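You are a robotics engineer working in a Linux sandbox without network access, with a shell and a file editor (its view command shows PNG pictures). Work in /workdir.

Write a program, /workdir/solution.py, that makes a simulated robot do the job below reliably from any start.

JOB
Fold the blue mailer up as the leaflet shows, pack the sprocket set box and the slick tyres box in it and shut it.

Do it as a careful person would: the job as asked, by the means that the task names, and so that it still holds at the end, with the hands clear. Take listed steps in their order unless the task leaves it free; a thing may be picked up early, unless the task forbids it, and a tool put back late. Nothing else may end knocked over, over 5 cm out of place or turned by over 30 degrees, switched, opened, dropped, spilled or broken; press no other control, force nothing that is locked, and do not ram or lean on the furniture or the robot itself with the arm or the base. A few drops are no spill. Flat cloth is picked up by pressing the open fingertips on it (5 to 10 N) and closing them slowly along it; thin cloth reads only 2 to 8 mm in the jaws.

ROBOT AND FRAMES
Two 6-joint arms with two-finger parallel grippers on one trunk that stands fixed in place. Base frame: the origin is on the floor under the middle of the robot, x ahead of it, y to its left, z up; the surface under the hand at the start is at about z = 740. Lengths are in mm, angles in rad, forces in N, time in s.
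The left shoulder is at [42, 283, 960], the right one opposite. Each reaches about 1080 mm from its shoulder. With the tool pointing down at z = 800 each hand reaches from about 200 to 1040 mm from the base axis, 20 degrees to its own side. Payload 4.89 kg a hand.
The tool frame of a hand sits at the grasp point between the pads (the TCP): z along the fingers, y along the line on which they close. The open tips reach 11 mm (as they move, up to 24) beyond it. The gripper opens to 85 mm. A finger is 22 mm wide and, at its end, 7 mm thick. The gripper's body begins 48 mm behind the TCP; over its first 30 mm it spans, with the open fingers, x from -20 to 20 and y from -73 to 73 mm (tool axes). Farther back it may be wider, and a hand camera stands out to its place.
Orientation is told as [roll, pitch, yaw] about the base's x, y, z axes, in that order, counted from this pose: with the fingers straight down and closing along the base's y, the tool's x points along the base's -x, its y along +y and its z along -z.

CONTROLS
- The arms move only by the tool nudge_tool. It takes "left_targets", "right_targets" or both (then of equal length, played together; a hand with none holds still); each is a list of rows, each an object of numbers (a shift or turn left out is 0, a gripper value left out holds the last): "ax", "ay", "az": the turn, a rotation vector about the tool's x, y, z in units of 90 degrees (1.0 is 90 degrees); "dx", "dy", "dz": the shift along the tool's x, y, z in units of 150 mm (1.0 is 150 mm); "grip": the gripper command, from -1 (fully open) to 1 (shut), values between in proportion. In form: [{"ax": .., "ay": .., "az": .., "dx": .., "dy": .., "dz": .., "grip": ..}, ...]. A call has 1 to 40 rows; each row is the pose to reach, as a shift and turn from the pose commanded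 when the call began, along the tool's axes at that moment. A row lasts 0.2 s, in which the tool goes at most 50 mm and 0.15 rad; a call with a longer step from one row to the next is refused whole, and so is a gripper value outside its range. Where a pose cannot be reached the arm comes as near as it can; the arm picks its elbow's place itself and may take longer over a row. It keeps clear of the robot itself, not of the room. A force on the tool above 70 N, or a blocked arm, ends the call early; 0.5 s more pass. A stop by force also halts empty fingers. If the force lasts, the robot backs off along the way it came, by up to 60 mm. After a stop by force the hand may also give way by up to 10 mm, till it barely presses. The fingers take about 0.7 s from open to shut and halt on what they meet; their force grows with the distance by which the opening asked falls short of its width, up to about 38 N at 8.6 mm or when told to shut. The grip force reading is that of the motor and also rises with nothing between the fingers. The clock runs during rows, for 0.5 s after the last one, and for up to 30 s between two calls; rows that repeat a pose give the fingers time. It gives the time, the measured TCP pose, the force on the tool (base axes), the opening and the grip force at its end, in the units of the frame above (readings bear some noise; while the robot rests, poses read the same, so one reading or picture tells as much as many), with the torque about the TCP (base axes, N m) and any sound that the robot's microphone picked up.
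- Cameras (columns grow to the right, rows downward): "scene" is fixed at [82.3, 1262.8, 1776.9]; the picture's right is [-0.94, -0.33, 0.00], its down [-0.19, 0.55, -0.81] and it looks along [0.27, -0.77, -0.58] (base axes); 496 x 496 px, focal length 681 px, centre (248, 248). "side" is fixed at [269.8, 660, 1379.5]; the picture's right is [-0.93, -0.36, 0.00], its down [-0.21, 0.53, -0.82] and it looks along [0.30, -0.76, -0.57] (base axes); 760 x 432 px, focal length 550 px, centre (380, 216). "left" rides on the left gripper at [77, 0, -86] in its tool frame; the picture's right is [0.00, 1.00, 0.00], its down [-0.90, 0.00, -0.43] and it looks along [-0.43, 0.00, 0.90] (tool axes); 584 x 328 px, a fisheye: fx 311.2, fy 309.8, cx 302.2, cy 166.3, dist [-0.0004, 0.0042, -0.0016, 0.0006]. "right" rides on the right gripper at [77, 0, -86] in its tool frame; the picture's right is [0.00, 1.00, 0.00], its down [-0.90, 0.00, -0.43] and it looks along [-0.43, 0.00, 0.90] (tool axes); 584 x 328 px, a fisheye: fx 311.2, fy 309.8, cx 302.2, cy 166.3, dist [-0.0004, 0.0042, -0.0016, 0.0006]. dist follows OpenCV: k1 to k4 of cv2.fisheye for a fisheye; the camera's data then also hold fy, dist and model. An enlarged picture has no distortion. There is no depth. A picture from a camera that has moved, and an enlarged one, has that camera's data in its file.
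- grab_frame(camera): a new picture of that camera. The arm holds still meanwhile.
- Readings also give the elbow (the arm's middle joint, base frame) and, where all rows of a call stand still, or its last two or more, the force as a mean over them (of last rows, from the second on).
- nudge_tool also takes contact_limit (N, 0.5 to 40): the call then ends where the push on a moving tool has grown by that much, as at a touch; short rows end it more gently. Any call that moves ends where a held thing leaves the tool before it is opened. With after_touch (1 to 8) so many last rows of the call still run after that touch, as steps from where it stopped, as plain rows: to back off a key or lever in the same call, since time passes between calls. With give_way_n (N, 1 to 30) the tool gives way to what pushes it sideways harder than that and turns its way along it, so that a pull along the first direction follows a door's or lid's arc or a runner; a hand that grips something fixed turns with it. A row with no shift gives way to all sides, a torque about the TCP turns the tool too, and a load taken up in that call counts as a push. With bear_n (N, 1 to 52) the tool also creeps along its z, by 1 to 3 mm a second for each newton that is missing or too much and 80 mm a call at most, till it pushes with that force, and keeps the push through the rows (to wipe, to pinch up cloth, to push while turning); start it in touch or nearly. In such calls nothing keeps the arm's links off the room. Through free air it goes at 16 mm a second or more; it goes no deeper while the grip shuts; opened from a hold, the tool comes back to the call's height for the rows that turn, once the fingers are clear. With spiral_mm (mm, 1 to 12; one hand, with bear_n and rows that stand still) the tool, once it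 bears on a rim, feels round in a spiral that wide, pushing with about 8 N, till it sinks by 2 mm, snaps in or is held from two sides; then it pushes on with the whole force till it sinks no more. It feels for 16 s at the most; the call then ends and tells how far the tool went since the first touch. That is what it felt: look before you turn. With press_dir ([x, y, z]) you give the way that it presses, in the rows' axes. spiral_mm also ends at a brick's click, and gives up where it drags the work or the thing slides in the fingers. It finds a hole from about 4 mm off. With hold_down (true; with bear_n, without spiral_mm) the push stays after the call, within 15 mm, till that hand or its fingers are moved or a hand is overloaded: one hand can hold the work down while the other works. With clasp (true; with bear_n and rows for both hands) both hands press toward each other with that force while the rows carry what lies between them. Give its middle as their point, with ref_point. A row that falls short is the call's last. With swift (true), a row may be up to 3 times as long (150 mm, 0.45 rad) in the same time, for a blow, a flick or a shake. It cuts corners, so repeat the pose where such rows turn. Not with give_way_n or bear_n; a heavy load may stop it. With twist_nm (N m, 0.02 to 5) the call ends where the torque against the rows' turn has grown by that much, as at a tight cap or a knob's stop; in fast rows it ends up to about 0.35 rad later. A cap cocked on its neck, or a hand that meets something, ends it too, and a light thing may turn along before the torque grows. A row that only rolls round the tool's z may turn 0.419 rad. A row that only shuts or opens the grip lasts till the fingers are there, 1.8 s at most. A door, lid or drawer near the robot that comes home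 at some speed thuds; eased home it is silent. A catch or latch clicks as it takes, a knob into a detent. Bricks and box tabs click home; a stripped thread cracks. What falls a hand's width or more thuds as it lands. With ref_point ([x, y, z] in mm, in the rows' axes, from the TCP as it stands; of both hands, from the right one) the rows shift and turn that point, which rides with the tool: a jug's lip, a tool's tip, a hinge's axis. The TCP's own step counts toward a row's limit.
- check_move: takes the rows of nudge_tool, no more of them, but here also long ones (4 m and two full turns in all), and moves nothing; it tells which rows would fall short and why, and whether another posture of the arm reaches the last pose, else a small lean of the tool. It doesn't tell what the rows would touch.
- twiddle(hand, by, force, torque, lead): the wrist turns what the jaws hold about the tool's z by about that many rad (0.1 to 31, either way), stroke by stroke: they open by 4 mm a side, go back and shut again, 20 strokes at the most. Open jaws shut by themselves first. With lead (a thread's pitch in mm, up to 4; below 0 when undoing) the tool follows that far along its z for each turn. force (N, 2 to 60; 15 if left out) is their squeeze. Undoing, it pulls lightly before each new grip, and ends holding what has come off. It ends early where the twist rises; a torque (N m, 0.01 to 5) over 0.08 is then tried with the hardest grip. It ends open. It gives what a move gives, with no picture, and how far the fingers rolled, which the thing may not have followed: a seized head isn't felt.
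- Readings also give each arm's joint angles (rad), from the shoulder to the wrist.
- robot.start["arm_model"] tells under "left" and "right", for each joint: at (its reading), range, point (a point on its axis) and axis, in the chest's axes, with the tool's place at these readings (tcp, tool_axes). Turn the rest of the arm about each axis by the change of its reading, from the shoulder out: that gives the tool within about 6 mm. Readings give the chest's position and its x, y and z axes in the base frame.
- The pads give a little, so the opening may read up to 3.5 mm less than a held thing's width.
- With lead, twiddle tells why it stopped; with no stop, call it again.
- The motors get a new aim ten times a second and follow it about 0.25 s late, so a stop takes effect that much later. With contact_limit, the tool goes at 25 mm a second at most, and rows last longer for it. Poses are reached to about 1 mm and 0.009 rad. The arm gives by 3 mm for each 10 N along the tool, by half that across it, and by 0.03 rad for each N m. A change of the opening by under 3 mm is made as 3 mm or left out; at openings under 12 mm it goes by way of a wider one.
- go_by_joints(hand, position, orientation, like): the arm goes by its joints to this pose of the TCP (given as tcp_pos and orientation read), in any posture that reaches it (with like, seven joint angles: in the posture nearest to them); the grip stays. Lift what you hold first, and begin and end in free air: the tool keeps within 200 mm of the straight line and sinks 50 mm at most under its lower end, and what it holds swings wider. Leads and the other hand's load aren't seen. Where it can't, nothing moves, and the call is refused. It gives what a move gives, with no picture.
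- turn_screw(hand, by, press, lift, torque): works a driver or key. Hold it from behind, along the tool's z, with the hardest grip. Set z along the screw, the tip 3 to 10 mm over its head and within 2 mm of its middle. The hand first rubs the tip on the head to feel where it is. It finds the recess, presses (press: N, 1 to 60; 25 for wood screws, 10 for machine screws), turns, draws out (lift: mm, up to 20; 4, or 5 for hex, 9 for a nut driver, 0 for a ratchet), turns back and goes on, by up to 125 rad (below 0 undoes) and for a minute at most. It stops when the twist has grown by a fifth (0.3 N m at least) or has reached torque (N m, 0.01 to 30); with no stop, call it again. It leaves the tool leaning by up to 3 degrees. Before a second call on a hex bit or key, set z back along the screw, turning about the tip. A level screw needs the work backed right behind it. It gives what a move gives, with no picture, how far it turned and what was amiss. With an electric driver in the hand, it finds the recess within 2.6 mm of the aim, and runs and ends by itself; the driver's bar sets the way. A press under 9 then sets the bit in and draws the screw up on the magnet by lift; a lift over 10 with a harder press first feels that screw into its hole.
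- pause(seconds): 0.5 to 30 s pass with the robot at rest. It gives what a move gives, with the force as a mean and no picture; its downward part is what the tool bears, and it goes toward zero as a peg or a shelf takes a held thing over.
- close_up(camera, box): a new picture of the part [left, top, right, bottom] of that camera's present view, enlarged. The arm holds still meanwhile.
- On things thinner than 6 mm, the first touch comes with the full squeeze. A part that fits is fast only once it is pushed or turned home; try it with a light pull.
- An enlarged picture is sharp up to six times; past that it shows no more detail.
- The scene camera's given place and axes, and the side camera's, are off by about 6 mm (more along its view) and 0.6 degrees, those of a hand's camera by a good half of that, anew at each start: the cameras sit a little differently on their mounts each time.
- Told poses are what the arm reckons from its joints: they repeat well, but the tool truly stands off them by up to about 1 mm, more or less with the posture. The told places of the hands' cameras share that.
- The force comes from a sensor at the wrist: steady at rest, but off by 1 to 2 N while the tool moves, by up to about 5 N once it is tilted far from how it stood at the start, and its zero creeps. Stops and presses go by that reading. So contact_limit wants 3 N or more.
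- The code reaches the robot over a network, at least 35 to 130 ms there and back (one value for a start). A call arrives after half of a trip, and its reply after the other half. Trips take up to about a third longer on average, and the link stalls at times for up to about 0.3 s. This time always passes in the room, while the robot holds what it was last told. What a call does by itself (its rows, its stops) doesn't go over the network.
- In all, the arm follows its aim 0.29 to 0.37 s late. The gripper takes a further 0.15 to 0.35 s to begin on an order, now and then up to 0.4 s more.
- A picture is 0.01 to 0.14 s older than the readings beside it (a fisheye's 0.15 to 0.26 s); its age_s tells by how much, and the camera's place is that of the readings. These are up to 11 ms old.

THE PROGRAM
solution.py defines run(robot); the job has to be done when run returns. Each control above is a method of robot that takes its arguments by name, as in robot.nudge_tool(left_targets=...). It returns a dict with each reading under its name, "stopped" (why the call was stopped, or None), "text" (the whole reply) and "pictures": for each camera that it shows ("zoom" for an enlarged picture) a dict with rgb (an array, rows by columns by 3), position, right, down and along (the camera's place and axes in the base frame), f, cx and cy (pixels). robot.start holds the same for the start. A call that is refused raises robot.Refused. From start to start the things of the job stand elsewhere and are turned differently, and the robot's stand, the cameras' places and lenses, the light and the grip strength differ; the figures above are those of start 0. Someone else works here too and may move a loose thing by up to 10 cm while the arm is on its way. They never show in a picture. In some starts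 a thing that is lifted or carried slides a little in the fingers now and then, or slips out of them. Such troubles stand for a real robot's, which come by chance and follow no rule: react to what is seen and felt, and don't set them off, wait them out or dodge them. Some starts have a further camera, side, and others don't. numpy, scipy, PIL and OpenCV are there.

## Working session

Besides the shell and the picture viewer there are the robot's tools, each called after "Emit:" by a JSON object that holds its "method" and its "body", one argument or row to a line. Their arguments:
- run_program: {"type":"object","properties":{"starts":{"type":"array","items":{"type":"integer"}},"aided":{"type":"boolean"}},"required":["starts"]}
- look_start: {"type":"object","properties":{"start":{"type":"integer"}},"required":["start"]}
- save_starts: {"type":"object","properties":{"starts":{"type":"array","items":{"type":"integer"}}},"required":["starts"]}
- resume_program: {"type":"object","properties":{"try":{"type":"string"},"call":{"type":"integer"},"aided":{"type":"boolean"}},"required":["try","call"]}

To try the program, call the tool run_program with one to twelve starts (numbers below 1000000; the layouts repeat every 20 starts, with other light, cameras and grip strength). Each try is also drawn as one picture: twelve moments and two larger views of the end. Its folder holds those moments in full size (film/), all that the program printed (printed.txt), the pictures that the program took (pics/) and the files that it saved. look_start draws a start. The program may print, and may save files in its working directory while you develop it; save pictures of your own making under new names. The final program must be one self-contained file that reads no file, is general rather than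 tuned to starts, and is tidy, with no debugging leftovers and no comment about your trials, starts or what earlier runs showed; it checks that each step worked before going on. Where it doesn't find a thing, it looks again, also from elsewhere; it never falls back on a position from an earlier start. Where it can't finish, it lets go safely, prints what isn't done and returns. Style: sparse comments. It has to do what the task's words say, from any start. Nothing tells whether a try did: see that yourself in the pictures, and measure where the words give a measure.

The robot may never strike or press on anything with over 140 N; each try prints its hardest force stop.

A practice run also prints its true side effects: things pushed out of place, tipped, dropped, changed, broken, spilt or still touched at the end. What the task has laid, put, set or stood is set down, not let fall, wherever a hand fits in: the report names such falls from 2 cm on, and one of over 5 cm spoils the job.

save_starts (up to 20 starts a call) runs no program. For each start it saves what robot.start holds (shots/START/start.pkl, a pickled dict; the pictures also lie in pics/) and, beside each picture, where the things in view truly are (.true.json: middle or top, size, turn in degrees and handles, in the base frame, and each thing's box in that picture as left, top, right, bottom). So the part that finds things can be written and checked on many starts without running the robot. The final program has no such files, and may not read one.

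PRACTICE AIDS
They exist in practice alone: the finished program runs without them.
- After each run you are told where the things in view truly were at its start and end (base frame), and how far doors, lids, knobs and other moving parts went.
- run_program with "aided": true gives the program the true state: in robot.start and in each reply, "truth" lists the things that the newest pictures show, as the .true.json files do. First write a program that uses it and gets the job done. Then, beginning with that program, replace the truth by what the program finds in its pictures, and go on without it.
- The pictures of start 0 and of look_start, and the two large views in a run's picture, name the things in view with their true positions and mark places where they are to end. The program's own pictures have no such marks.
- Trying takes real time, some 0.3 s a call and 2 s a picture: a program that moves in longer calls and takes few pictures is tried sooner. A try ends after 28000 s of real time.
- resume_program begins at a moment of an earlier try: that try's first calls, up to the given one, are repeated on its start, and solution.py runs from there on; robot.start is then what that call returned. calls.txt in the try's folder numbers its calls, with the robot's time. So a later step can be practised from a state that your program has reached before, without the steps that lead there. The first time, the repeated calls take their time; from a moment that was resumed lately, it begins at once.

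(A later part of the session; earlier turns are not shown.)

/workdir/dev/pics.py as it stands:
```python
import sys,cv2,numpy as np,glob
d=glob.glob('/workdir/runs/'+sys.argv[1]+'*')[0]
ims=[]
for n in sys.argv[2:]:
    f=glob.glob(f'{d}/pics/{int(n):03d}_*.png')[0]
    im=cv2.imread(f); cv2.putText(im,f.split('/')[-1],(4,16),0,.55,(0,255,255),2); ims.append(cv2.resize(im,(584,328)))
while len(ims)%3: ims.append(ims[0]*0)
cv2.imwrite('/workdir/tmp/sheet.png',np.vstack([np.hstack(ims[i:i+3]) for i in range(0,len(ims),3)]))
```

```bash
cd /workdir && sed -n '1,115p' dev/c_fold.py; python3 dev/pics.py 049_start83123 53 54 56 82 83 102; grep -h -E "^(held|touch|under|tipped|crease)" runs/048_start3/log.txt runs/047_start3/log.txt | head -24 | cut -c1-170
```

```text
def lean(s, tilt):
    return aim(90 - 90 * s, tilt)


def astride(s, tilt):
    """Leaning to side s with the jaws closing along v and the camera above."""
    return aim(90 - 90 * s, tilt, -s * U)


def on_panel(hinge, out, angle, radius, R, clear=0):
    """Way point with the shut fingertips on the outer face of a panel that is raised by angle."""
    c, s = cs(angle)
    n = out * s - W * c
    return hinge + (out * c + W * s) * radius + n * (1.5 + clear) + corner(R, n), R, 1


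def holding_side(a):
    """The side to which a hand leans most easily, as the blank lies."""
    turned = a.pose[2] + 90
    if abs(turned) > 75:
        return -int(np.sign(turned))
    return min((-1, 1), key=lambda s: abs(np.linalg.norm((a.origin + a.axes[:, 0] * 255 * s)[:2] - (60, -420 * s)) - 500))


def front_wall(a):
    """One hand holds the base down; the other lifts the wall by friction on its edge and folds it far over."""
    s, raised = holding_side(a), a.angles['front wall']
    hold, h, R = hand(s), hand(-s), lean(s, 0)
    leaning = aim(90 - 90 * s, 48, V if abs(a.pose[2] + 90) > 90 else -V)

    def at(angle, radius, u=52, sink=0):
        c, t = cs(angle)
        return vec(s * u, -62.5 - radius * c - 1.5 * t, floor + 1.5 + radius * t - 1.5 * c - sink), R
    a.go(h, (vec(-s * 60, -150, 260), R, 1))
    a.move({hold: [(vec(s * 70, 28, 130), leaning, 1), (vec(s * 62, 28, 40),)], h: [(vec(0, -150, 140),), (vec(s * 52, -135, 40),)]})
    a.confirm(*HANDS)
    a.press(hold, (s * 62, 28), leaning)
    floor = a.touch_down(h, (s * 52, -100), R, top=3) + .6 if raised < 12 else 0
    if raised < 12:
        a.go(h, (a.aimed(h)[0] + W * 6,), (at(0, 68)[0] + W * 8,), at(0, 68), step=12, dwell=.2)
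        a.go(h, (None,), dwell=1.6, bear_n=13, press_dir=list(V @ R)); rep(a, 'bear', h, hold)
        radius = -62.5 - a.aimed(h)[0][1]
        if abs(radius - 58) > 7:
            raise Trouble("the front wall's edge is not where it was seen")
        a.go(h, *[at(d, radius - d * .02) for d in (1, 3, 6, 12, 24, 36, 48)], step=4, dwell=3); rep(a, 'a48', h)
        a.go(h, at(48, 74), at(26, 76, 45), step=15)
    a.go(h, at(24, 74, 40, 12), at(27, 62.5, 40, 12), at(45, 62.5, 35, 13), at(65, 62.5, 28, 14), at(90, 62.5, 15, 14),
         at(115, 52, -5), at(140, 53, -20), step=11)
    a.go(h, at(152, 53, -20, 4.5), step=4, dwell=5.4); rep(a, 'over', h, hold)
    a.go(h, at(140, 53, -20), at(115, 52, -20), at(90, 50, -20), at(65, 57, -20), (vec(-s * 20, -110, 110),), step=30)
    a.lift_off(hold, 110)
    a.go(h, (vec(-s * 130, -110, 170),))


def pinch_front(a, s, u, R):
    """The hand on side s pinches the front wall at u, with one fingertip on the base."""
    h = hand(s)
    a.go(h, (vec(u + s * 40, -58, 150), R, grip(34)), (vec(u * 1.8, -58, 85),))
    a.confirm(hand(-s))
    a.go(h, (vec(u, -56, 40),), step=15)
    a.touch_down(h, (u, -52), R, 24, 3)
    a.go(h, (a.aimed(h)[0] + vec(0, .5, .5), None, 1), dwell=1); rep(a, 'pinch', h)
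    a.expect_gap(h, 3, 'front wall')


def bear_down(a, h):
    a.go(h, (a.aimed(h)[0] - W * 2.5,))


def leave_front(a, s):
    h = hand(s)
    tip = a.aimed(h)[0]
    a.go(h, (tip + W * 3.5,), (None, None, grip(28)), dwell=.6)
    a.go(h, (tip + vec(0, -4, 10),), (tip + vec(0, -4, 95),), (vec(s * 190, -60, 120), lean(s, 20)))


def square_up(a, s, goal):
    """The hand on side -s carries the blank to the goal by its front wall."""
    h, start = hand(-s), a.pose
    lift = 40 if abs(goal[2] - start[2]) < 45 else 110
    pinch_front(a, -s, 0, astride(-s, 0))
    tip, R = a.aimed(h)

    def at(tilt, height, share):
        foot, tip_up, turn = -51.5 * V, rot(U, tilt), rot(W, (goal[2] - start[2]) * share)
        shift = (goal - start) * vec(1, 1, 0) @ a.axes * share
        return turn @ (tip_up @ (tip - foot) + foot) + shift + W * height, turn @ tip_up @ R
    way = [at(min(26, lift / 3), lift, share) for share in (0, .25, .5, .75, 1)]
    a.go(h, at(8, 15, 0), *way, at(8, 15, 1), at(0, 0, 1), step=22, turn=.1, carrying=True)
    a.set_frame(goal); rep(a, 'down', h)
    leave_front(a, -s)


def crease_back(a, s):
    """Tips the base up while the back wall is held flat, so that the lid stands off the table."""
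    h, hold, hinge = hand(-s), hand(s), vec(0, 51.5, 1.5)
    pinch_front(a, -s, 0, astride(-s, 0))
    tip, R = a.aimed(h)
    foot = vec(0, tip[1], 1.5)

    def at(angle):
        turn = rot(U, -angle * .42)
        return hinge + rot(U, -angle) @ (foot - hinge) + turn @ (tip - foot), turn @ R
    leaning = aim(90 - s * 80, 42, -s * U)
    a.go(hold, (vec(s * 150, 95, 120), leaning, 1), (vec(s * 62, 90, 40),))
    a.press(hold, (s * 58, 89), leaning, newton=32)
    a.go(h, *map(at, range(8, 65, 8)), step=15, dwell=4.6, carrying=True); rep(a, 'tipped', *HANDS)
    a.go(h, *map(at, (56, 48, 40, 34)), step=20, carrying=True)
    a.lift_off(hold, 40)
    a.go(hold, (vec(s * 170, 110, 110),), (vec(s * 220, 200, 80), aim(90 - s * 82, 50)))
    a.go(h, *map(at, (24, 16, 8, 0)), step=20, carrying=True); rep(a, 'flat', h)


touch-1.8 #15 t19 M[-1 0 1] -0 0
touch-0.2 #18 t23 M[-1 0 1] -0 0
touch-0.1 #35 t64 M[-1 0 1] 0 0
touch-0.1 #47 t87 M[-1 1 1] -0 0
touch-1.1 #51 t96 M[-1 0 2] -0 0
tipped #53 t105 L[-0.9 6.3 95.4] F[-1 0 -3] g2.9 R[58. 89.9 9.5] F[-3 -6 34] M[-1 29 48] -0 63 FW54 BW63 ROW2
under #58 t116 R[56.4 216.9 78.6] F[-2 1 -3] M[-1 1 2] -0 0 BW32
touch-0.9 #63 t128 M[-3 -3 2] 1 0 FW87
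held #64 t131 L[-141.1 0.5 2.2] F[4 -1 36] g78.5 M[-3 -3 2] 1 0
touch-0.3 #80 t165 M[-1 0 1] -0 0
touch-0.3 #99 t214 M[0 -1 1] -0 0
touch0.5 #133 t300 M[0 -2 2] -0 0 LWT88 LIW91
touch0.6 #160 t360 M[0 2 2] 0 0 RWT83 RIW96
touch0.9 #237 t497 M[-1 -2 1] -0 0
touch0.4 #251 t526 M[0 -2 1] -1 0 L-1
touch-1.5 #15 t19 M[-1 0 1] -0 0
touch-0.3 #18 t24 M[-1 0 1] -0 0
touch-0.2 #35 t64 M[-1 0 1] -0 0
touch-0.1 #47 t88 M[0 0 1] 0 0
touch-1.1 #51 t97 M[0 0 2] 0 0
tipped #53 t105 L[0. 6.2 95.2] F[0 0 -2] g2.9 R[57.9 90.1 9.6] F[-1 -6 33] M[-1 28 48] 0 63 FW54 BW63 ROW2
under #58 t117 R[56.1 217.2 77.8] F[-2 0 -3] M[-1 0 2] 0 0 BW31
touch-0.6 #63 t129 M[-2 -4 2] 0 0 FW87
held #64 t131 L[-140.6 0.8 2.5] F[4 -1 36] g78.0 M[-2 -4 2] 0 0
```

View /workdir/tmp/sheet.png

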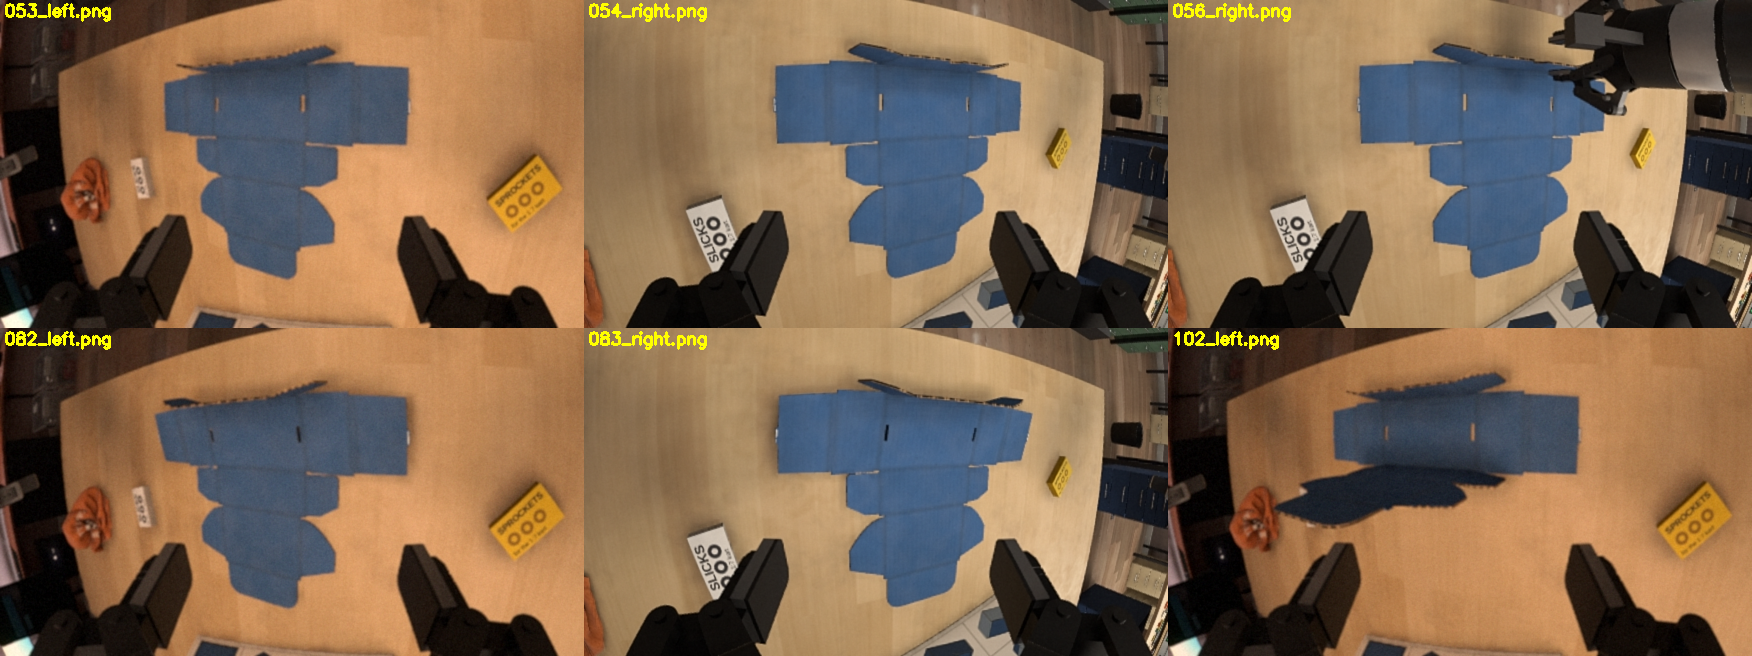

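```bash
cd /workdir && cmp solution.py dev/final_049.py && echo same && wc -l solution.py dev/*.py && cat dev/b.sh
```

```text
same
  1098 solution.py
   201 dev/a_bot.py
   178 dev/a_bot_032.py
   211 dev/b_see.py
    23 dev/brief.py
   278 dev/c_fold.py
   234 dev/c_fold_032.py
   176 dev/d_finish.py
    81 dev/d_finish_032.py
    16 dev/e1.py
    42 dev/e2.py
     7 dev/e3.py
     9 dev/e4.py
    16 dev/e5.py
    23 dev/e6.py
    20 dev/e7.py
   234 dev/f_job.py
   101 dev/fake.py
  1074 dev/final_043.py
  1071 dev/final_044.py
  1098 dev/final_049.py
   105 dev/geo.py
    10 dev/hist.py
     6 dev/inj.py
   103 dev/lib0.py
    65 dev/lib1.py
     8 dev/pics.py
    14 dev/raw.py
    38 dev/s1.py
    12 dev/segs.py
    13 dev/sheet.py
     4 dev/sub.py
    69 dev/y_inj.py
    52 dev/z_dbg.py
  6690 total
#!/bin/bash
# dev/b.sh [final] : build solution.py with or without the debug hooks
cd /workdir; SRC="dev/a_bot.py dev/b_see.py dev/c_fold.py dev/d_finish.py dev/f_job.py"
if [ "$1" = final ]; then cat $SRC | sed -E '/^\s*(rep|seen|boxerr)\(/d; s/; (rep|seen|boxerr)\(.*$//' > solution.py
else cat $SRC dev/z_dbg.py "$@" > solution.py; fi
python3 -m py_compile solution.py && echo built; date
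```

```bash
cd /workdir && cat dev/d_finish.py
```

```text
def fold_wing(a, s):
    """One finger takes the wing round while the other comes to lie behind the lid."""
    h, R = hand(s), astride(s, 56)

    def at(angle, gap=48):
        c, t = cs(angle)
        v = 54.5 - 36 * t + 1.5 * c + 7.3 * np.clip((95 - angle) / 20, 0, 1)
        return vec(s * (78 + 36 * c + 1.5 * t), v + gap / 2, 97) + R[:, 2] * short(gap), R, grip(gap)
    start = at(-20)
    a.go(h, (start[0] + vec(s * 70, 0, 45), R, start[2]), start)
    a.go(h, *map(at, (0, 25, 50, 75, 95, 120)), step=12)
    a.go(h, at(140, 30), at(152, 21), at(162, 14), step=5, dwell=4.4); rep(a, 'wing', *HANDS)
    a.go(h, at(140, 48), dwell=.4, step=8)
    a.go(h, at(115), at(90), at(65), (at(65)[0] + vec(s * 60, 0, 45),), step=20)


def bend_flap(a, s):
    h, R = hand(s), astride(s, 50)

    def at(angle):
        return on_panel(vec(s * 18, 55, 164), V, 90 + angle, 43, R)
    a.go(h, (vec(s * 150, 100, 200), R, 1), at(-35))
    a.go(h, *map(at, (-10, 15, 40, 65, 90, 110)), step=12, dwell=3.6); rep(a, 'flap', *HANDS)
    a.go(h, *map(at, (90, 65, 40)), (vec(s * 130, 20, 220),), step=25)


def wing_and_flap(a, s):
    take_lid(a, -s, 88.8)
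    if a.angles[hand(s) + ' wing'] < 80:
        fold_wing(a, s)
    if a.angles['tuck flap'] < 45:
        bend_flap(a, s)
    leave_lid(a, -s)


def hold_side(a, s):
    h, R = hand(s), astride(s, 28)
    a.go(h, (vec(s * 105, -5, 100), R, grip(44)))
    a.confirm(hand(-s))
    a.press(h, (s * 89, -5), R, 44, 22, 57, 13); rep(a, 'side', h)


def last_wing(a, s):
    hold_side(a, -s)
    fold_wing(a, s)
    a.lift_off(hand(-s), 40)


def shut(a, s):
    """The jaws stand astride lid and flap, and hold the flap in till it is behind the front wall."""
    h, R, hinge, now = hand(s), astride(s, 30), vec(s * 12, 52, 64), a.angles['lid']

    def jaws(front, gap):
        return front + vec(0, gap / 2, 2.5) + R[:, 2] * short(gap), R, grip(gap)

    def on(angle, radius):
        return rot(U, angle) @ vec(0, 1.5, radius)

    def wedge(lid, flap, radius, least=0):
        lid = max(lid, min(now - 6, 46))
        front = hinge + rot(U, lid) @ W * 99.5 + on(lid + flap, radius)
        c, t = cs(lid)
        return jaws(front, max(least, hinge[1] - ((front - hinge)[2] * t - 1.5) / c - front[1]))

    def behind(lid):
        return jaws(hinge + on(lid, 48) - V * 72, 72)
    hold_side(a, -s)
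    start = wedge(0, 40, 30, 44) if now < 65 else behind(55)
    a.go(h, (start[0] + vec(s * 100, 0, 30), R, start[2]), start)
    if now < 65:
        a.go(h, wedge(0, 70, 30, 44), wedge(2, 90, 30, 44), wedge(6, 108, 30, 40), wedge(15, 112, 30), wedge(28, 116, 30),
             wedge(40, 121, 30), wedge(50, 122, 29), step=8); rep(a, 'l50', *HANDS)
        a.go(h, wedge(58, 116, 26), wedge(67, 108, 22), step=4); rep(a, 'l66', h)
    a.go(h, behind(68), dwell=.4, step=6)
    a.go(h, behind(78), behind(91), step=3); rep(a, 'l90', *HANDS)
    a.go(h, (None,), dwell=3, bear_n=11, press_dir=list(-W @ R)); rep(a, 'home', *HANDS)
    a.lid_home = a.at(h)[2] < 64
    a.lift_off(h, 60)
    a.lift_off(hand(-s), 40)


def box_side(a, name):
    return 1 if a.beside(a.boxes[name])[0][0] > 0 else -1


def crowding(a, name):
    """By how much a box lies too near the folded tray, or its wings, to be gripped."""
    u, v, _ = a.beside(a.boxes[name])[0]
    return (205 if v > 20 else 160) - abs(u) if len(a.locked) == 2 and -90 < v < 200 else 0


def pick(a, name):
    """Grips a box across its width, after a look from close by; gives the side of the hand."""
    width, s = BOXES[name][1][1], box_side(a, name)
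    h, along = hand(s), V

    def grasp(height):
        nonlocal along
        centre, along = a.beside(a.boxes[name], along)
        R = aim(np.degrees(np.arctan2(-along[1], -along[0])), 5, -along)
        return centre - along * 11 + W * (height + 6 - short(width)), R, grip(width + 26)
    a.go(h, grasp(135))
    for _ in range(4):
        known = a.boxes[name]
        a.go(h, grasp(55), dwell=.4)
        score, pose = fit_box(a.views(a.pictures(h), known), name, known, 120); rep(a, f'box{score:.2f}', h)
        if score < .6:
            raise Trouble(f'the {name} is not where it was seen')
        a.boxes[name] = pose; boxerr(a, name)
        if crowding(a, name) > 0:
            raise Trouble(f'the {name} lies too near the mailer')
        if np.abs(pose - known).max() < 8:
            break
    a.go(h, grasp(24), step=20)
    if a.go(h, grasp(0), step=5, contact_limit=8):
        raise Trouble(f'the fingers met something beside the {name}')
    a.go(h, (None, None, grip(width - 9)), dwell=1); rep(a, 'grip', h)
    a.expect_gap(h, width, name)
    return s


def lower(a, h, tip):
    """Lowers the held box till it touches; gives how far above the tip's place that is."""
    a.go(h, (tip - W * 5,), step=5, contact_limit=4, carrying=True); rep(a, 'set', h)
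    return a.at(h)[2] - tip[2]


def release(a, h, width):
    a.go(h, (None, None, grip(width + 9)), dwell=.6)
    a.go(h, (a.aimed(h)[0] + W * 95,), step=20)


def move_aside(a, name):
    s = pick(a, name)
    tip = a.aimed(hand(s))[0]
    spot = vec(s * max(330, abs(tip[0])), max(110, tip[1]), tip[2])
    a.go(hand(s), (tip + W * 15,), (spot + W * 15,), step=30, carrying=True)
    lower(a, hand(s), spot)
    release(a, hand(s), BOXES[name][1][1])


def pack(a, name, k):
    """Sets a box into side k of the mailer, back against the wall so that the tuck flap has room."""
    width = BOXES[name][1][1]
    s = pick(a, name)
    h, R, z, tilt = hand(s), aim(270, 5), 6 - short(width), rot(V, -k * 15)
    tip, wait = a.aimed(h)[0], vec(s * 215, -8, z + 15)
    place = vec(k * (59 - width), 3, 3) + tilt @ vec(k * width / 2, -11, z)
    a.go(h, (tip + W * 15,), (wait, R), step=30, carrying=True)
    a.refresh(hand(-s))
    a.go(h, (vec(s * 165, -8, z + 78), R), (place + W * 74, tilt @ R), step=30, carrying=True); rep(a, 'over', h)
    a.expect_gap(h, width, name)
    if lower(a, h, place) < 24:
        tip = a.at(h) + W * 1.5
        a.go(h, (tip,), (tip + V * 8,), step=4, carrying=True); rep(a, 'slid', h)
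    else:
        a.go(h, (place + W * 85,), (wait + W * 75, R), step=30, carrying=True)
        lower(a, h, wait - W * 15)
    release(a, h, width)


def push_tray(a, s, distance):
    h, end = hand(s), 92 - distance
    a.go(h, (vec(s * 135, 0, 130), aim(90 - s * 75, 22), 1), (vec(s * 125, 0, 55),))
    a.go(h, (vec(s * end, 0, 55),), step=10); rep(a, 'pushed', h)
    a.go(h, (vec(s * (end + 25), 0, 58),), (vec(s * (end + 70), 0, 150),), step=25)


def stow(a, name, k):
    """Packs a box or, if the hand cannot get at it, pushes the tray away from it."""
    if crowding(a, name) > 0:
        push_tray(a, box_side(a, name), min(100, crowding(a, name) + 30))
    else:
        pack(a, name, k)
```

```bash
cd /workdir && cat dev/a_bot.py dev/f_job.py
```

```text
import re
import numpy as np
import cv2
from scipy.spatial import cKDTree
from scipy.spatial.transform import Rotation

U, V, W = np.eye(3)
HANDS = ('left', 'right')
TABLE_Z = 740.0
TIP = 24.0          # shut fingertips beyond the TCP
BOXES = {'sprocket set box': ('yellow', (78, 50, 18)), 'slick tyres box': ('white', (84, 46, 18))}


class Trouble(Exception):
    pass


def vec(*a):
    return np.array(a, float)


def unit(v):
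    return np.asarray(v, float) / np.linalg.norm(v)


def rot(axis, deg):
    return Rotation.from_rotvec(unit(axis) * np.radians(deg)).as_matrix()


def cs(deg):
    return np.cos(np.radians(deg)), np.sin(np.radians(deg))


def hand(s):
    """The hand on side s of the mailer: 1 is the right, -1 the left."""
    return HANDS[int(s > 0)]


def grip(gap):
    return 1 - gap / 42.5


def short(gap):
    """How much the fingertips draw back at this opening."""
    return TIP + 33.1 - np.sqrt(57.5 ** 2 - (gap / 2 - 5.65) ** 2)


def aim(az, tilt, cam=-V):
    """Tool axes of a hand that leans by tilt toward azimuth az, its camera toward cam."""
    (ca, sa), (ct, st) = cs(az), cs(tilt)
    z = -vec(ca * st, sa * st, ct)
    x = unit(cam - z * (z @ cam))
    return np.c_[x, np.cross(z, x), z]


def corner(R, n, gap=0):
    """From the fingertip corner that meets a face with normal n to the tip point."""
    side = np.clip(n @ R / .15, -1, 1)
    return R @ vec(11 * side[0], (7.3 + gap / 2) * side[1], short(gap))


class Arms:
    """Moves the fingertips in a work frame that lies on the table."""

    def __init__(self, robot):
        self.robot, self.read = robot, robot.start
        self.cmd = {h: self.measured(h) for h in HANDS}
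        self.grip = {h: float(np.clip(grip(self.read[h + '_finger_gap']), -1, 1)) for h in HANDS}
        self.pressing, self.clicks = set(), 0
        self.set_frame((0, 0, 0))

    def set_frame(self, pose):
        self.pose = np.array(pose, float)
        self.origin, self.axes = vec(pose[0], pose[1], TABLE_Z), rot(W, pose[2])

    def measured(self, h):
        R = Rotation.from_euler('xyz', self.read[h + '_orientation']).as_matrix() @ np.diag([-1., 1., -1.])
        return np.array(self.read[h + '_tcp_pos'], float), R

    def local(self, p, R):
        return (p + R[:, 2] * TIP - self.origin) @ self.axes, self.axes.T @ R

    def at(self, h):
        return self.local(*self.measured(h))[0]

    def aimed(self, h):
        return self.local(*self.cmd[h])

    def gap(self, h):
        return self.read[h + '_finger_gap']

    def call(self, name, **args):
        try:
            reply = getattr(self.robot, name)(**args)
        except self.robot.Refused as refusal:
            raise Trouble(str(refusal))
        if 'left_tcp_pos' in reply:
            self.read = reply
        self.clicks += 'click' in reply['text']
        return reply

    def pause(self, seconds):
        self.call('pause', seconds=seconds)

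    def rows(self, ways, step, turn):
        """Way points (tip, axes, grip; None keeps the last) cut into rows."""
        now = {h: self.aimed(h) + (self.grip[h],) for h in ways}
        rows = {h: [] for h in ways}
        for k in range(max(map(len, ways.values()))):
            legs, n = {}, 1
            for h, way in ways.items():
                point = way[min(k, len(way) - 1)]
                to = [old if new is None else new for old, new in zip(now[h], tuple(point) + (None, None))]
                spin = Rotation.from_matrix(now[h][1].T @ to[1]).as_rotvec()
                n = max(n, np.linalg.norm(to[0] - now[h][0]) / step, np.linalg.norm(spin) / turn)
                legs[h] = to, spin
            n = int(np.ceil(n - 1e-6))
            for h, (to, spin) in legs.items():
                p, R, g = now[h]
                for f in np.arange(1, n + 1) / n:
                    rows[h].append((p + (to[0] - p) * f, R @ Rotation.from_rotvec(spin * f).as_matrix(), g + (to[2] - g) * f))
                now[h] = to
        return rows

    def move(self, ways, step=40, turn=.13, dwell=0, carrying=False, **options):
        """Plays the ways of one or both hands; True if it ended at a touch that was asked for."""
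        rows = {h: r + r[-1:] * round(dwell / .2) for h, r in self.rows(ways, step, turn).items()}
        while any(rows.values()):
            args, ends = {}, {}
            for h in rows:
                p0, R0 = self.cmd[h]
                args[h + '_targets'] = []
                for tip, R, g in rows[h][:40]:
                    R = self.axes @ R
                    p = self.origin + self.axes @ tip - R[:, 2] * TIP
                    shift, spin = (p - p0) @ R0 / 150, Rotation.from_matrix(R0.T @ R).as_rotvec() / (np.pi / 2)
                    args[h + '_targets'].append(dict(zip(('dx', 'dy', 'dz', 'ax', 'ay', 'az', 'grip'),
                                                         map(float, (*shift, *spin, np.clip(g, -1, 1))))))
                    ends[h] = p, R
            reply = self.call('nudge_tool', **args, **options)
            stop, fell_short = reply['stopped'], 'out of reach' in reply['text']
            row = re.search(r'stopped in row (\d+)', reply['text'])
            done = int(row.group(1)) if stop and row else 40
            idle = {h: [self.aimed(h)] for h in HANDS if h not in rows and h not in self.pressing}
            for h in rows:
                self.grip[h] = rows[h][:done][-1][2]
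                self.cmd[h] = ends[h]
                self.pressing.discard(h)
                if 'bear_n' in options:
                    self.cmd[h] = self.measured(h)[0] - .3 * np.array(reply[h + '_ft_force']), ends[h][1]
            if stop or fell_short:
                self.cmd.update({h: self.measured(h) for h in HANDS if h not in self.pressing})
            if fell_short:
                raise Trouble('a pose is out of reach')
            if stop and 'held thing' in stop and not carrying:
                rest = {h: r[done - 1:] for h, r in rows.items()}
                rows = self.rows(rest if options else {**idle, **rest}, max(step, 45), .14)
                continue
            if stop and 'as much as was asked' in stop:
                return True
            if stop:
                raise Trouble(stop)
            rows = {h: r[40:] for h, r in rows.items()}
        return False

    def go(self, h, *way, **options):
        return self.move({h: way}, **options)

    def touch_down(self, h, p, R, gap=0, top=0., above=9):
        """Lowers the fingertips onto a level surface at about z = top; gives the error of that height."""
        o = corner(R, W, gap)
        tip = vec(p[0], p[1], top + o[2]) + R[:, 2] * short(gap) * vec(1, 1, 0)
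        self.go(h, (tip + W * above, R, grip(gap)))
        if not self.go(h, (tip - W * 7,), step=4, contact_limit=4):
            raise Trouble('felt nothing under the fingers')
        rep(self, f'touch{self.at(h)[2] - tip[2]:.1f}')
        return self.at(h)[2] - tip[2]

    def press(self, h, p, R, gap=0, newton=36, top=3., above=9):
        self.touch_down(h, p, R, gap, top, above)
        self.go(h, (None,), dwell=.6, bear_n=newton, hold_down=True, press_dir=list(-W @ R))
        self.pressing.add(h)

    def lift_off(self, h, height=35):
        self.cmd[h] = self.measured(h)[0] - .3 * np.array(self.read[h + '_ft_force']), self.cmd[h][1]
        self.go(h, (self.aimed(h)[0] + W * height,), step=18)

    def let_go(self):
        """Sets down and lets go of what the hands hold, and draws them back and up."""
        for h in sorted(HANDS, key=lambda h: h in self.pressing):
            try:
                tip, R = self.local(*self.measured(h))
                if self.gap(h) > 1.5 and self.grip[h] > grip(self.gap(h) - 1.5):
                    self.go(h, (tip, R), (vec(tip[0], tip[1], -5),), step=5, contact_limit=4)
                    tip = self.at(h)
                    self.go(h, (tip + W,), (None, None, grip(min(85, self.gap(h) + 18))), dwell=.6)
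                if tip[2] < 240:
                    back = tip - R[:, 2] * 85
                    self.go(h, (back, R), (vec(back[0], back[1], max(back[2], 240)),), step=20)
            except Trouble as trouble:
                print(f'The {h} hand could not draw back: {trouble}')


class Unfinished(Exception):
    pass


def first(fit):
    return fit[0]


def watch_pose(s, turned):
    R = aim(90 - 90 * s, 10, s * U) if turned else aim(90 - s * 62, 31)
    return vec(s * 265, 0, 370) + R @ vec(-77, 0, 86 + TIP), R, -1


def room(points):
    """How far these points (u, v) keep off the place that the blank and the hands need."""
    u, v = np.abs(points[:, 0]), points[:, 1]
    return min(np.maximum(u - half, np.abs(v - middle) - deep).min()
               for half, middle, deep in ((290, 0, 22), (226, 25, 95), (216, 100, 170)))


class Job(Arms):
    """Keeps track of the mailer and the boxes; the work frame is the mailer's: u to its right, v toward its lid."""

    def __init__(self, robot):
        super().__init__(robot)
        self.mounts = {h: np.zeros(6) for h in HANDS}
        self.state, self.angles = dict.fromkeys(PANELS, 0), dict.fromkeys(PANELS, 0)
        self.boxes, self.shots, self.locked, self.lid_home, self.side = {}, {}, set(), False, 1

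    def pictures(self, *hands):
        return {h: self.call('grab_frame', camera=h)['pictures'][h] for h in hands}

    def views(self, pictures, middle):
        return [View(picture, self.mounts[h], middle) for h, picture in pictures.items()]

    def watch(self, place, turned=False):
        """Takes both hands up to where their cameras overlook a place, and takes their pictures."""
        pose = self.pose
        self.set_frame((np.clip(place[0], 360, 660), np.clip(place[1], -200, 200), -90))
        try:
            self.move({hand(s): [watch_pose(s, turned)] for s in (-1, 1)}, step=46, turn=.14, dwell=.4)
        finally:
            self.set_frame(pose)
        self.cmd = {h: (self.measured(h)[0], self.cmd[h][1]) for h in HANDS}
        self.shots = self.pictures(*HANDS)
        return self.shots

    def adopt(self, pose):
        self.set_frame((pose[0], pose[1], (pose[2] + 270) % 360 - 270))

    def locate(self, states):
        """Finds the mailer and gives the number of the state that it is in; a later one must fit clearly better."""
        shifts, place = [(120, 0), (-100, 0), (0, 170), (0, -170)], self.pose
        for _ in range(7):
            views = self.views(self.watch(place), place)
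            fits = [fit_mailer(views, place, {**self.state, **state}) for state in states]
            if max(fits, key=first)[1] > .1:
                fits = [max(fit, fit_mailer(views, place, {**self.state, **state}, 280, range(-180, 180, 8)), key=first)
                        for fit, state in zip(fits, states)]
            best = int(np.argmax([fit[0] - 250 * (n > 0) for n, fit in enumerate(fits)]))
            area, wrong, pose, angles = fits[best]; seen(self, fits, best)
            if area > 15000 and wrong < .3:
                self.adopt(pose)
                self.state.update(states[best])
                self.angles = angles
                if np.linalg.norm((pose - place)[:2]) < 70:
                    return best
                place = self.pose
            elif shifts:
                place = self.pose + vec(*shifts.pop(0), 0)
        raise Unfinished('the mailer is not to be seen')

    def glance(self, hands):
        area, wrong, pose, _ = fit_mailer(self.views(self.pictures(*hands), self.pose), self.pose, self.angles); seen(self, [(area, wrong, pose, _)], 0)
        return pose if area > 6000 and wrong < .25 else self.pose

    def confirm(self, *hands):
        if np.abs(self.glance(hands) - self.pose).max() > 8:
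            raise Trouble('the mailer has been moved')

    def refresh(self, h):
        pose = self.glance([h])
        if np.abs(pose - self.pose).max() > 8:
            self.adopt(pose)

    def calibrate(self):
        """Finds the flat blank, and from four views of it how the hand cameras truly sit on their mounts."""
        self.set_frame((520, 0, -90))
        for _ in range(4):
            self.locate([{}])
            pictures = [self.shots, self.watch(self.pose, True)]
            views = [view for shots in pictures for view in self.views(shots, self.pose)]
            fits = [fit_mailer(pair, self.pose, {}) for pair in (views[:2], views[2:])]
            if np.abs(fits[0][2] - fits[1][2]).max() < 14:
                x = settle(views, lambda x: (x[:3], {}, [x[3:9], x[9:]] * 2), [*self.pose, *[0] * 12],
                           [50, 50, 20, *[3.5, 3.5, 3.5, .35, .35, .35] * 2], (14, 10, 7, 5, 4, 3, 3, 3))
                self.adopt(x[:3])
                self.mounts, self.shots = dict(zip(HANDS, (x[3:9], x[9:]))), pictures[0]; seen(self, [(0, 0, x[:3], {})], 0); rep(self, f'mounts{x[3:]}')
                return
        raise Unfinished('the mailer does not lie still')

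    def beside(self, pose, toward=V):
        """A box's middle and its long direction in the work frame."""
        along = rot(W, pose[2] - self.pose[2]) @ U
        return (vec(pose[0], pose[1], TABLE_Z) - self.origin) @ self.axes, along * (1 if along @ toward > 0 else -1)

    def footprint(self, name):
        """Points all over a box, in the base frame."""
        pose, size = self.boxes[name], BOXES[name][1]
        grid = np.mgrid[-.5:.5:7j, -.5:.5:5j].reshape(2, -1).T * size[:2]
        return np.pad(grid, ((0, 0), (0, 1))) @ rot(W, pose[2]).T + vec(pose[0], pose[1], TABLE_Z)

    def holds(self, pose):
        return bool((np.abs(self.beside(pose)[0][:2]) < (70, 48)).all())

    def sight_box(self, name, tray=False):
        """Looks for a box in the last pictures: on the table and, once that is folded, in the tray."""
        fits = []
        for h, picture in self.shots.items():
            for y in (-260, 260):
                place = vec(self.pose[0] + 40, self.pose[1] + y, 0)
                fits.append(fit_box(self.views({h: picture}, place), name, place, 290))
            if tray:
                fits += [fit_box(self.views({h: picture}, self.pose), name, self.pose, 60, floor) for floor in (3, 21)]
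        score, pose = max(fits, key=first); rep(self, f'{name}{[round(f[0], 2) for f in fits]}')
        if score > .64:
            self.boxes[name] = pose; boxerr(self, name)
        return score > .64

    def find_box(self, name, tray=False):
        for shift in ((130, 0), (-100, 0), (0, 180), (0, -180), (240, 0), None):
            if self.sight_box(name, tray):
                break
            if shift is None:
                raise Unfinished(f'the {name} is not to be seen')
            self.watch(self.pose[:2] + shift)
        if shift != (130, 0):
            self.watch(self.pose)

    def expect_gap(self, h, width, what):
        if not max(1.5, width - 4.5) < self.gap(h) < width + 3.5:
            raise Trouble(f'the {h} hand does not hold the {what} as it should')

    def plan(self):
        """Where the blank is to be folded: square to the robot, in easy reach and clear of the boxes."""
        points = np.vstack([self.footprint(name) for name in BOXES])
        x0 = np.clip(self.pose[0], 420, 650)
        spots = [(x, y) for x in np.arange(max(400, x0 - 70), x0 - 19, 5) for y in range(-130, 131, 5) if abs(y) < 1.3 * (x - 378)]
        return vec(*max(spots, key=lambda p: min(25, room(np.c_[p[1] - points[:, 1], points[:, 0] - p[0]]))
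                        - .03 * abs(p[1]) + .03 * p[0]), -90)

    def step(self, what, work, states=({},), done=None, before=None):
        """Repeats the work till done() holds or, without that, till it went smoothly and left the first of the states."""
        for _ in range(5):
            if before:
                before(self)
            rep(self, '== ' + what)
            smooth = True
            try:
                work()
            except Trouble as trouble:
                print(f'{what}: {trouble}')
                self.let_go()
                smooth = False
            assumed = self.pose
            state = self.locate(states)
            if done() if done else smooth and state == 0 and np.abs(self.pose - assumed).max() < 15:
                self.state.update(states[0])
                return
        raise Unfinished(f'{what} did not work')


def make_room(a):
    for name in BOXES:
        def is_clear():
            a.sight_box(name)
            return room((a.footprint(name) - a.origin) @ a.axes) > -10
        if not is_clear():
            a.step(f'Moving the {name} aside', lambda: move_aside(a, name), done=is_clear)


def fold_tray(a):
    a.calibrate()
    for name in BOXES:
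        a.find_box(name)
    a.side = s = -1 if a.pose[2] > -90 else 1
    goal = a.plan(); rep(a, f'goal{goal}')
    front = [{'front wall': angle, 'left front ear': ear, 'right front ear': ear} for angle, ear in ((87, -18), (55, 0), (24, 0), (0, 0))]
    a.step('Folding the front wall', lambda: front_wall(a), front, lambda: a.angles['front wall'] > 75)
    a.step('Turning the blank', lambda: square_up(a, s, goal), done=lambda: (np.abs(a.pose - goal) < (20, 20, 7)).all())
    back = [{'back wall': angle, 'base': tipped} for angle, tipped in ((76, 0), (48, 0), (28, 28), (0, 0))]
    a.step('Folding the back wall', lambda: back_wall(a, s), back, lambda: a.angles['back wall'] > 60, make_room)
    for k in (s, -s):
        states = [{hand(k) + ' front ear': f, hand(k) + ' back ear': b} for f in (90, -10) for b in (90, 0)]
        a.step(f'Folding the {hand(k)} ears', lambda: ears(a, k), states, before=make_room)
    for k in (-s, s):
        parts = [hand(k) + part for part in (' outer wall', ' wall top', ' inner wall')]
        states = [dict(zip(parts, angles)) for angles in ((90, 92, 88), (52, 45, 50), (45, 0, 0), (0, 0, 0))]
        states[0].update({'front wall': 89, 'back wall': 88})
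        a.step(f'Rolling the {hand(k)} side wall', lambda: side_wall(a, k), states,
               lambda: k in a.locked and a.angles[parts[0]] == 90, make_room)


def pack_boxes(a):
    for name, k in zip(BOXES, (1, -1)):
        def is_packed():
            a.find_box(name, True)
            return a.holds(a.boxes[name])
        if not is_packed():
            a.step(f'Packing the {name}', lambda: stow(a, name, k), done=is_packed)


def close_lid(a):
    s = a.side
    states = [{hand(-s) + ' wing': wing, 'tuck flap': flap} for wing in (93, 0) for flap in (61, 0)]
    a.step(f'Folding the {hand(-s)} wing and the tuck flap', lambda: wing_and_flap(a, -s), states)
    a.step(f'Folding the {hand(s)} wing', lambda: last_wing(a, s), [{hand(s) + ' wing': wing} for wing in (92, 0)])
    states = [{'lid': lid, 'tuck flap': flap} for lid, flap in ((91, 88), (72, 100), (50, 62), (20, 62), (0, 62))]
    a.step('Shutting the lid', lambda: shut(a, s), states, lambda: a.lid_home and a.angles['lid'] > 82)


def run(robot):
    a = Job(robot)
    stages = [('folding the mailer', fold_tray), ('packing the boxes', pack_boxes), ('shutting the mailer', close_lid)]
    try:
        while stages:
            stages[0][1](a)
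            stages.pop(0)
        print('The mailer is folded, packed and shut.')
    except (Trouble, Unfinished) as reason:
        a.let_go()
        print(f"Stopped: {reason}. Not done: {', '.join(what for what, _ in stages)}.")
```

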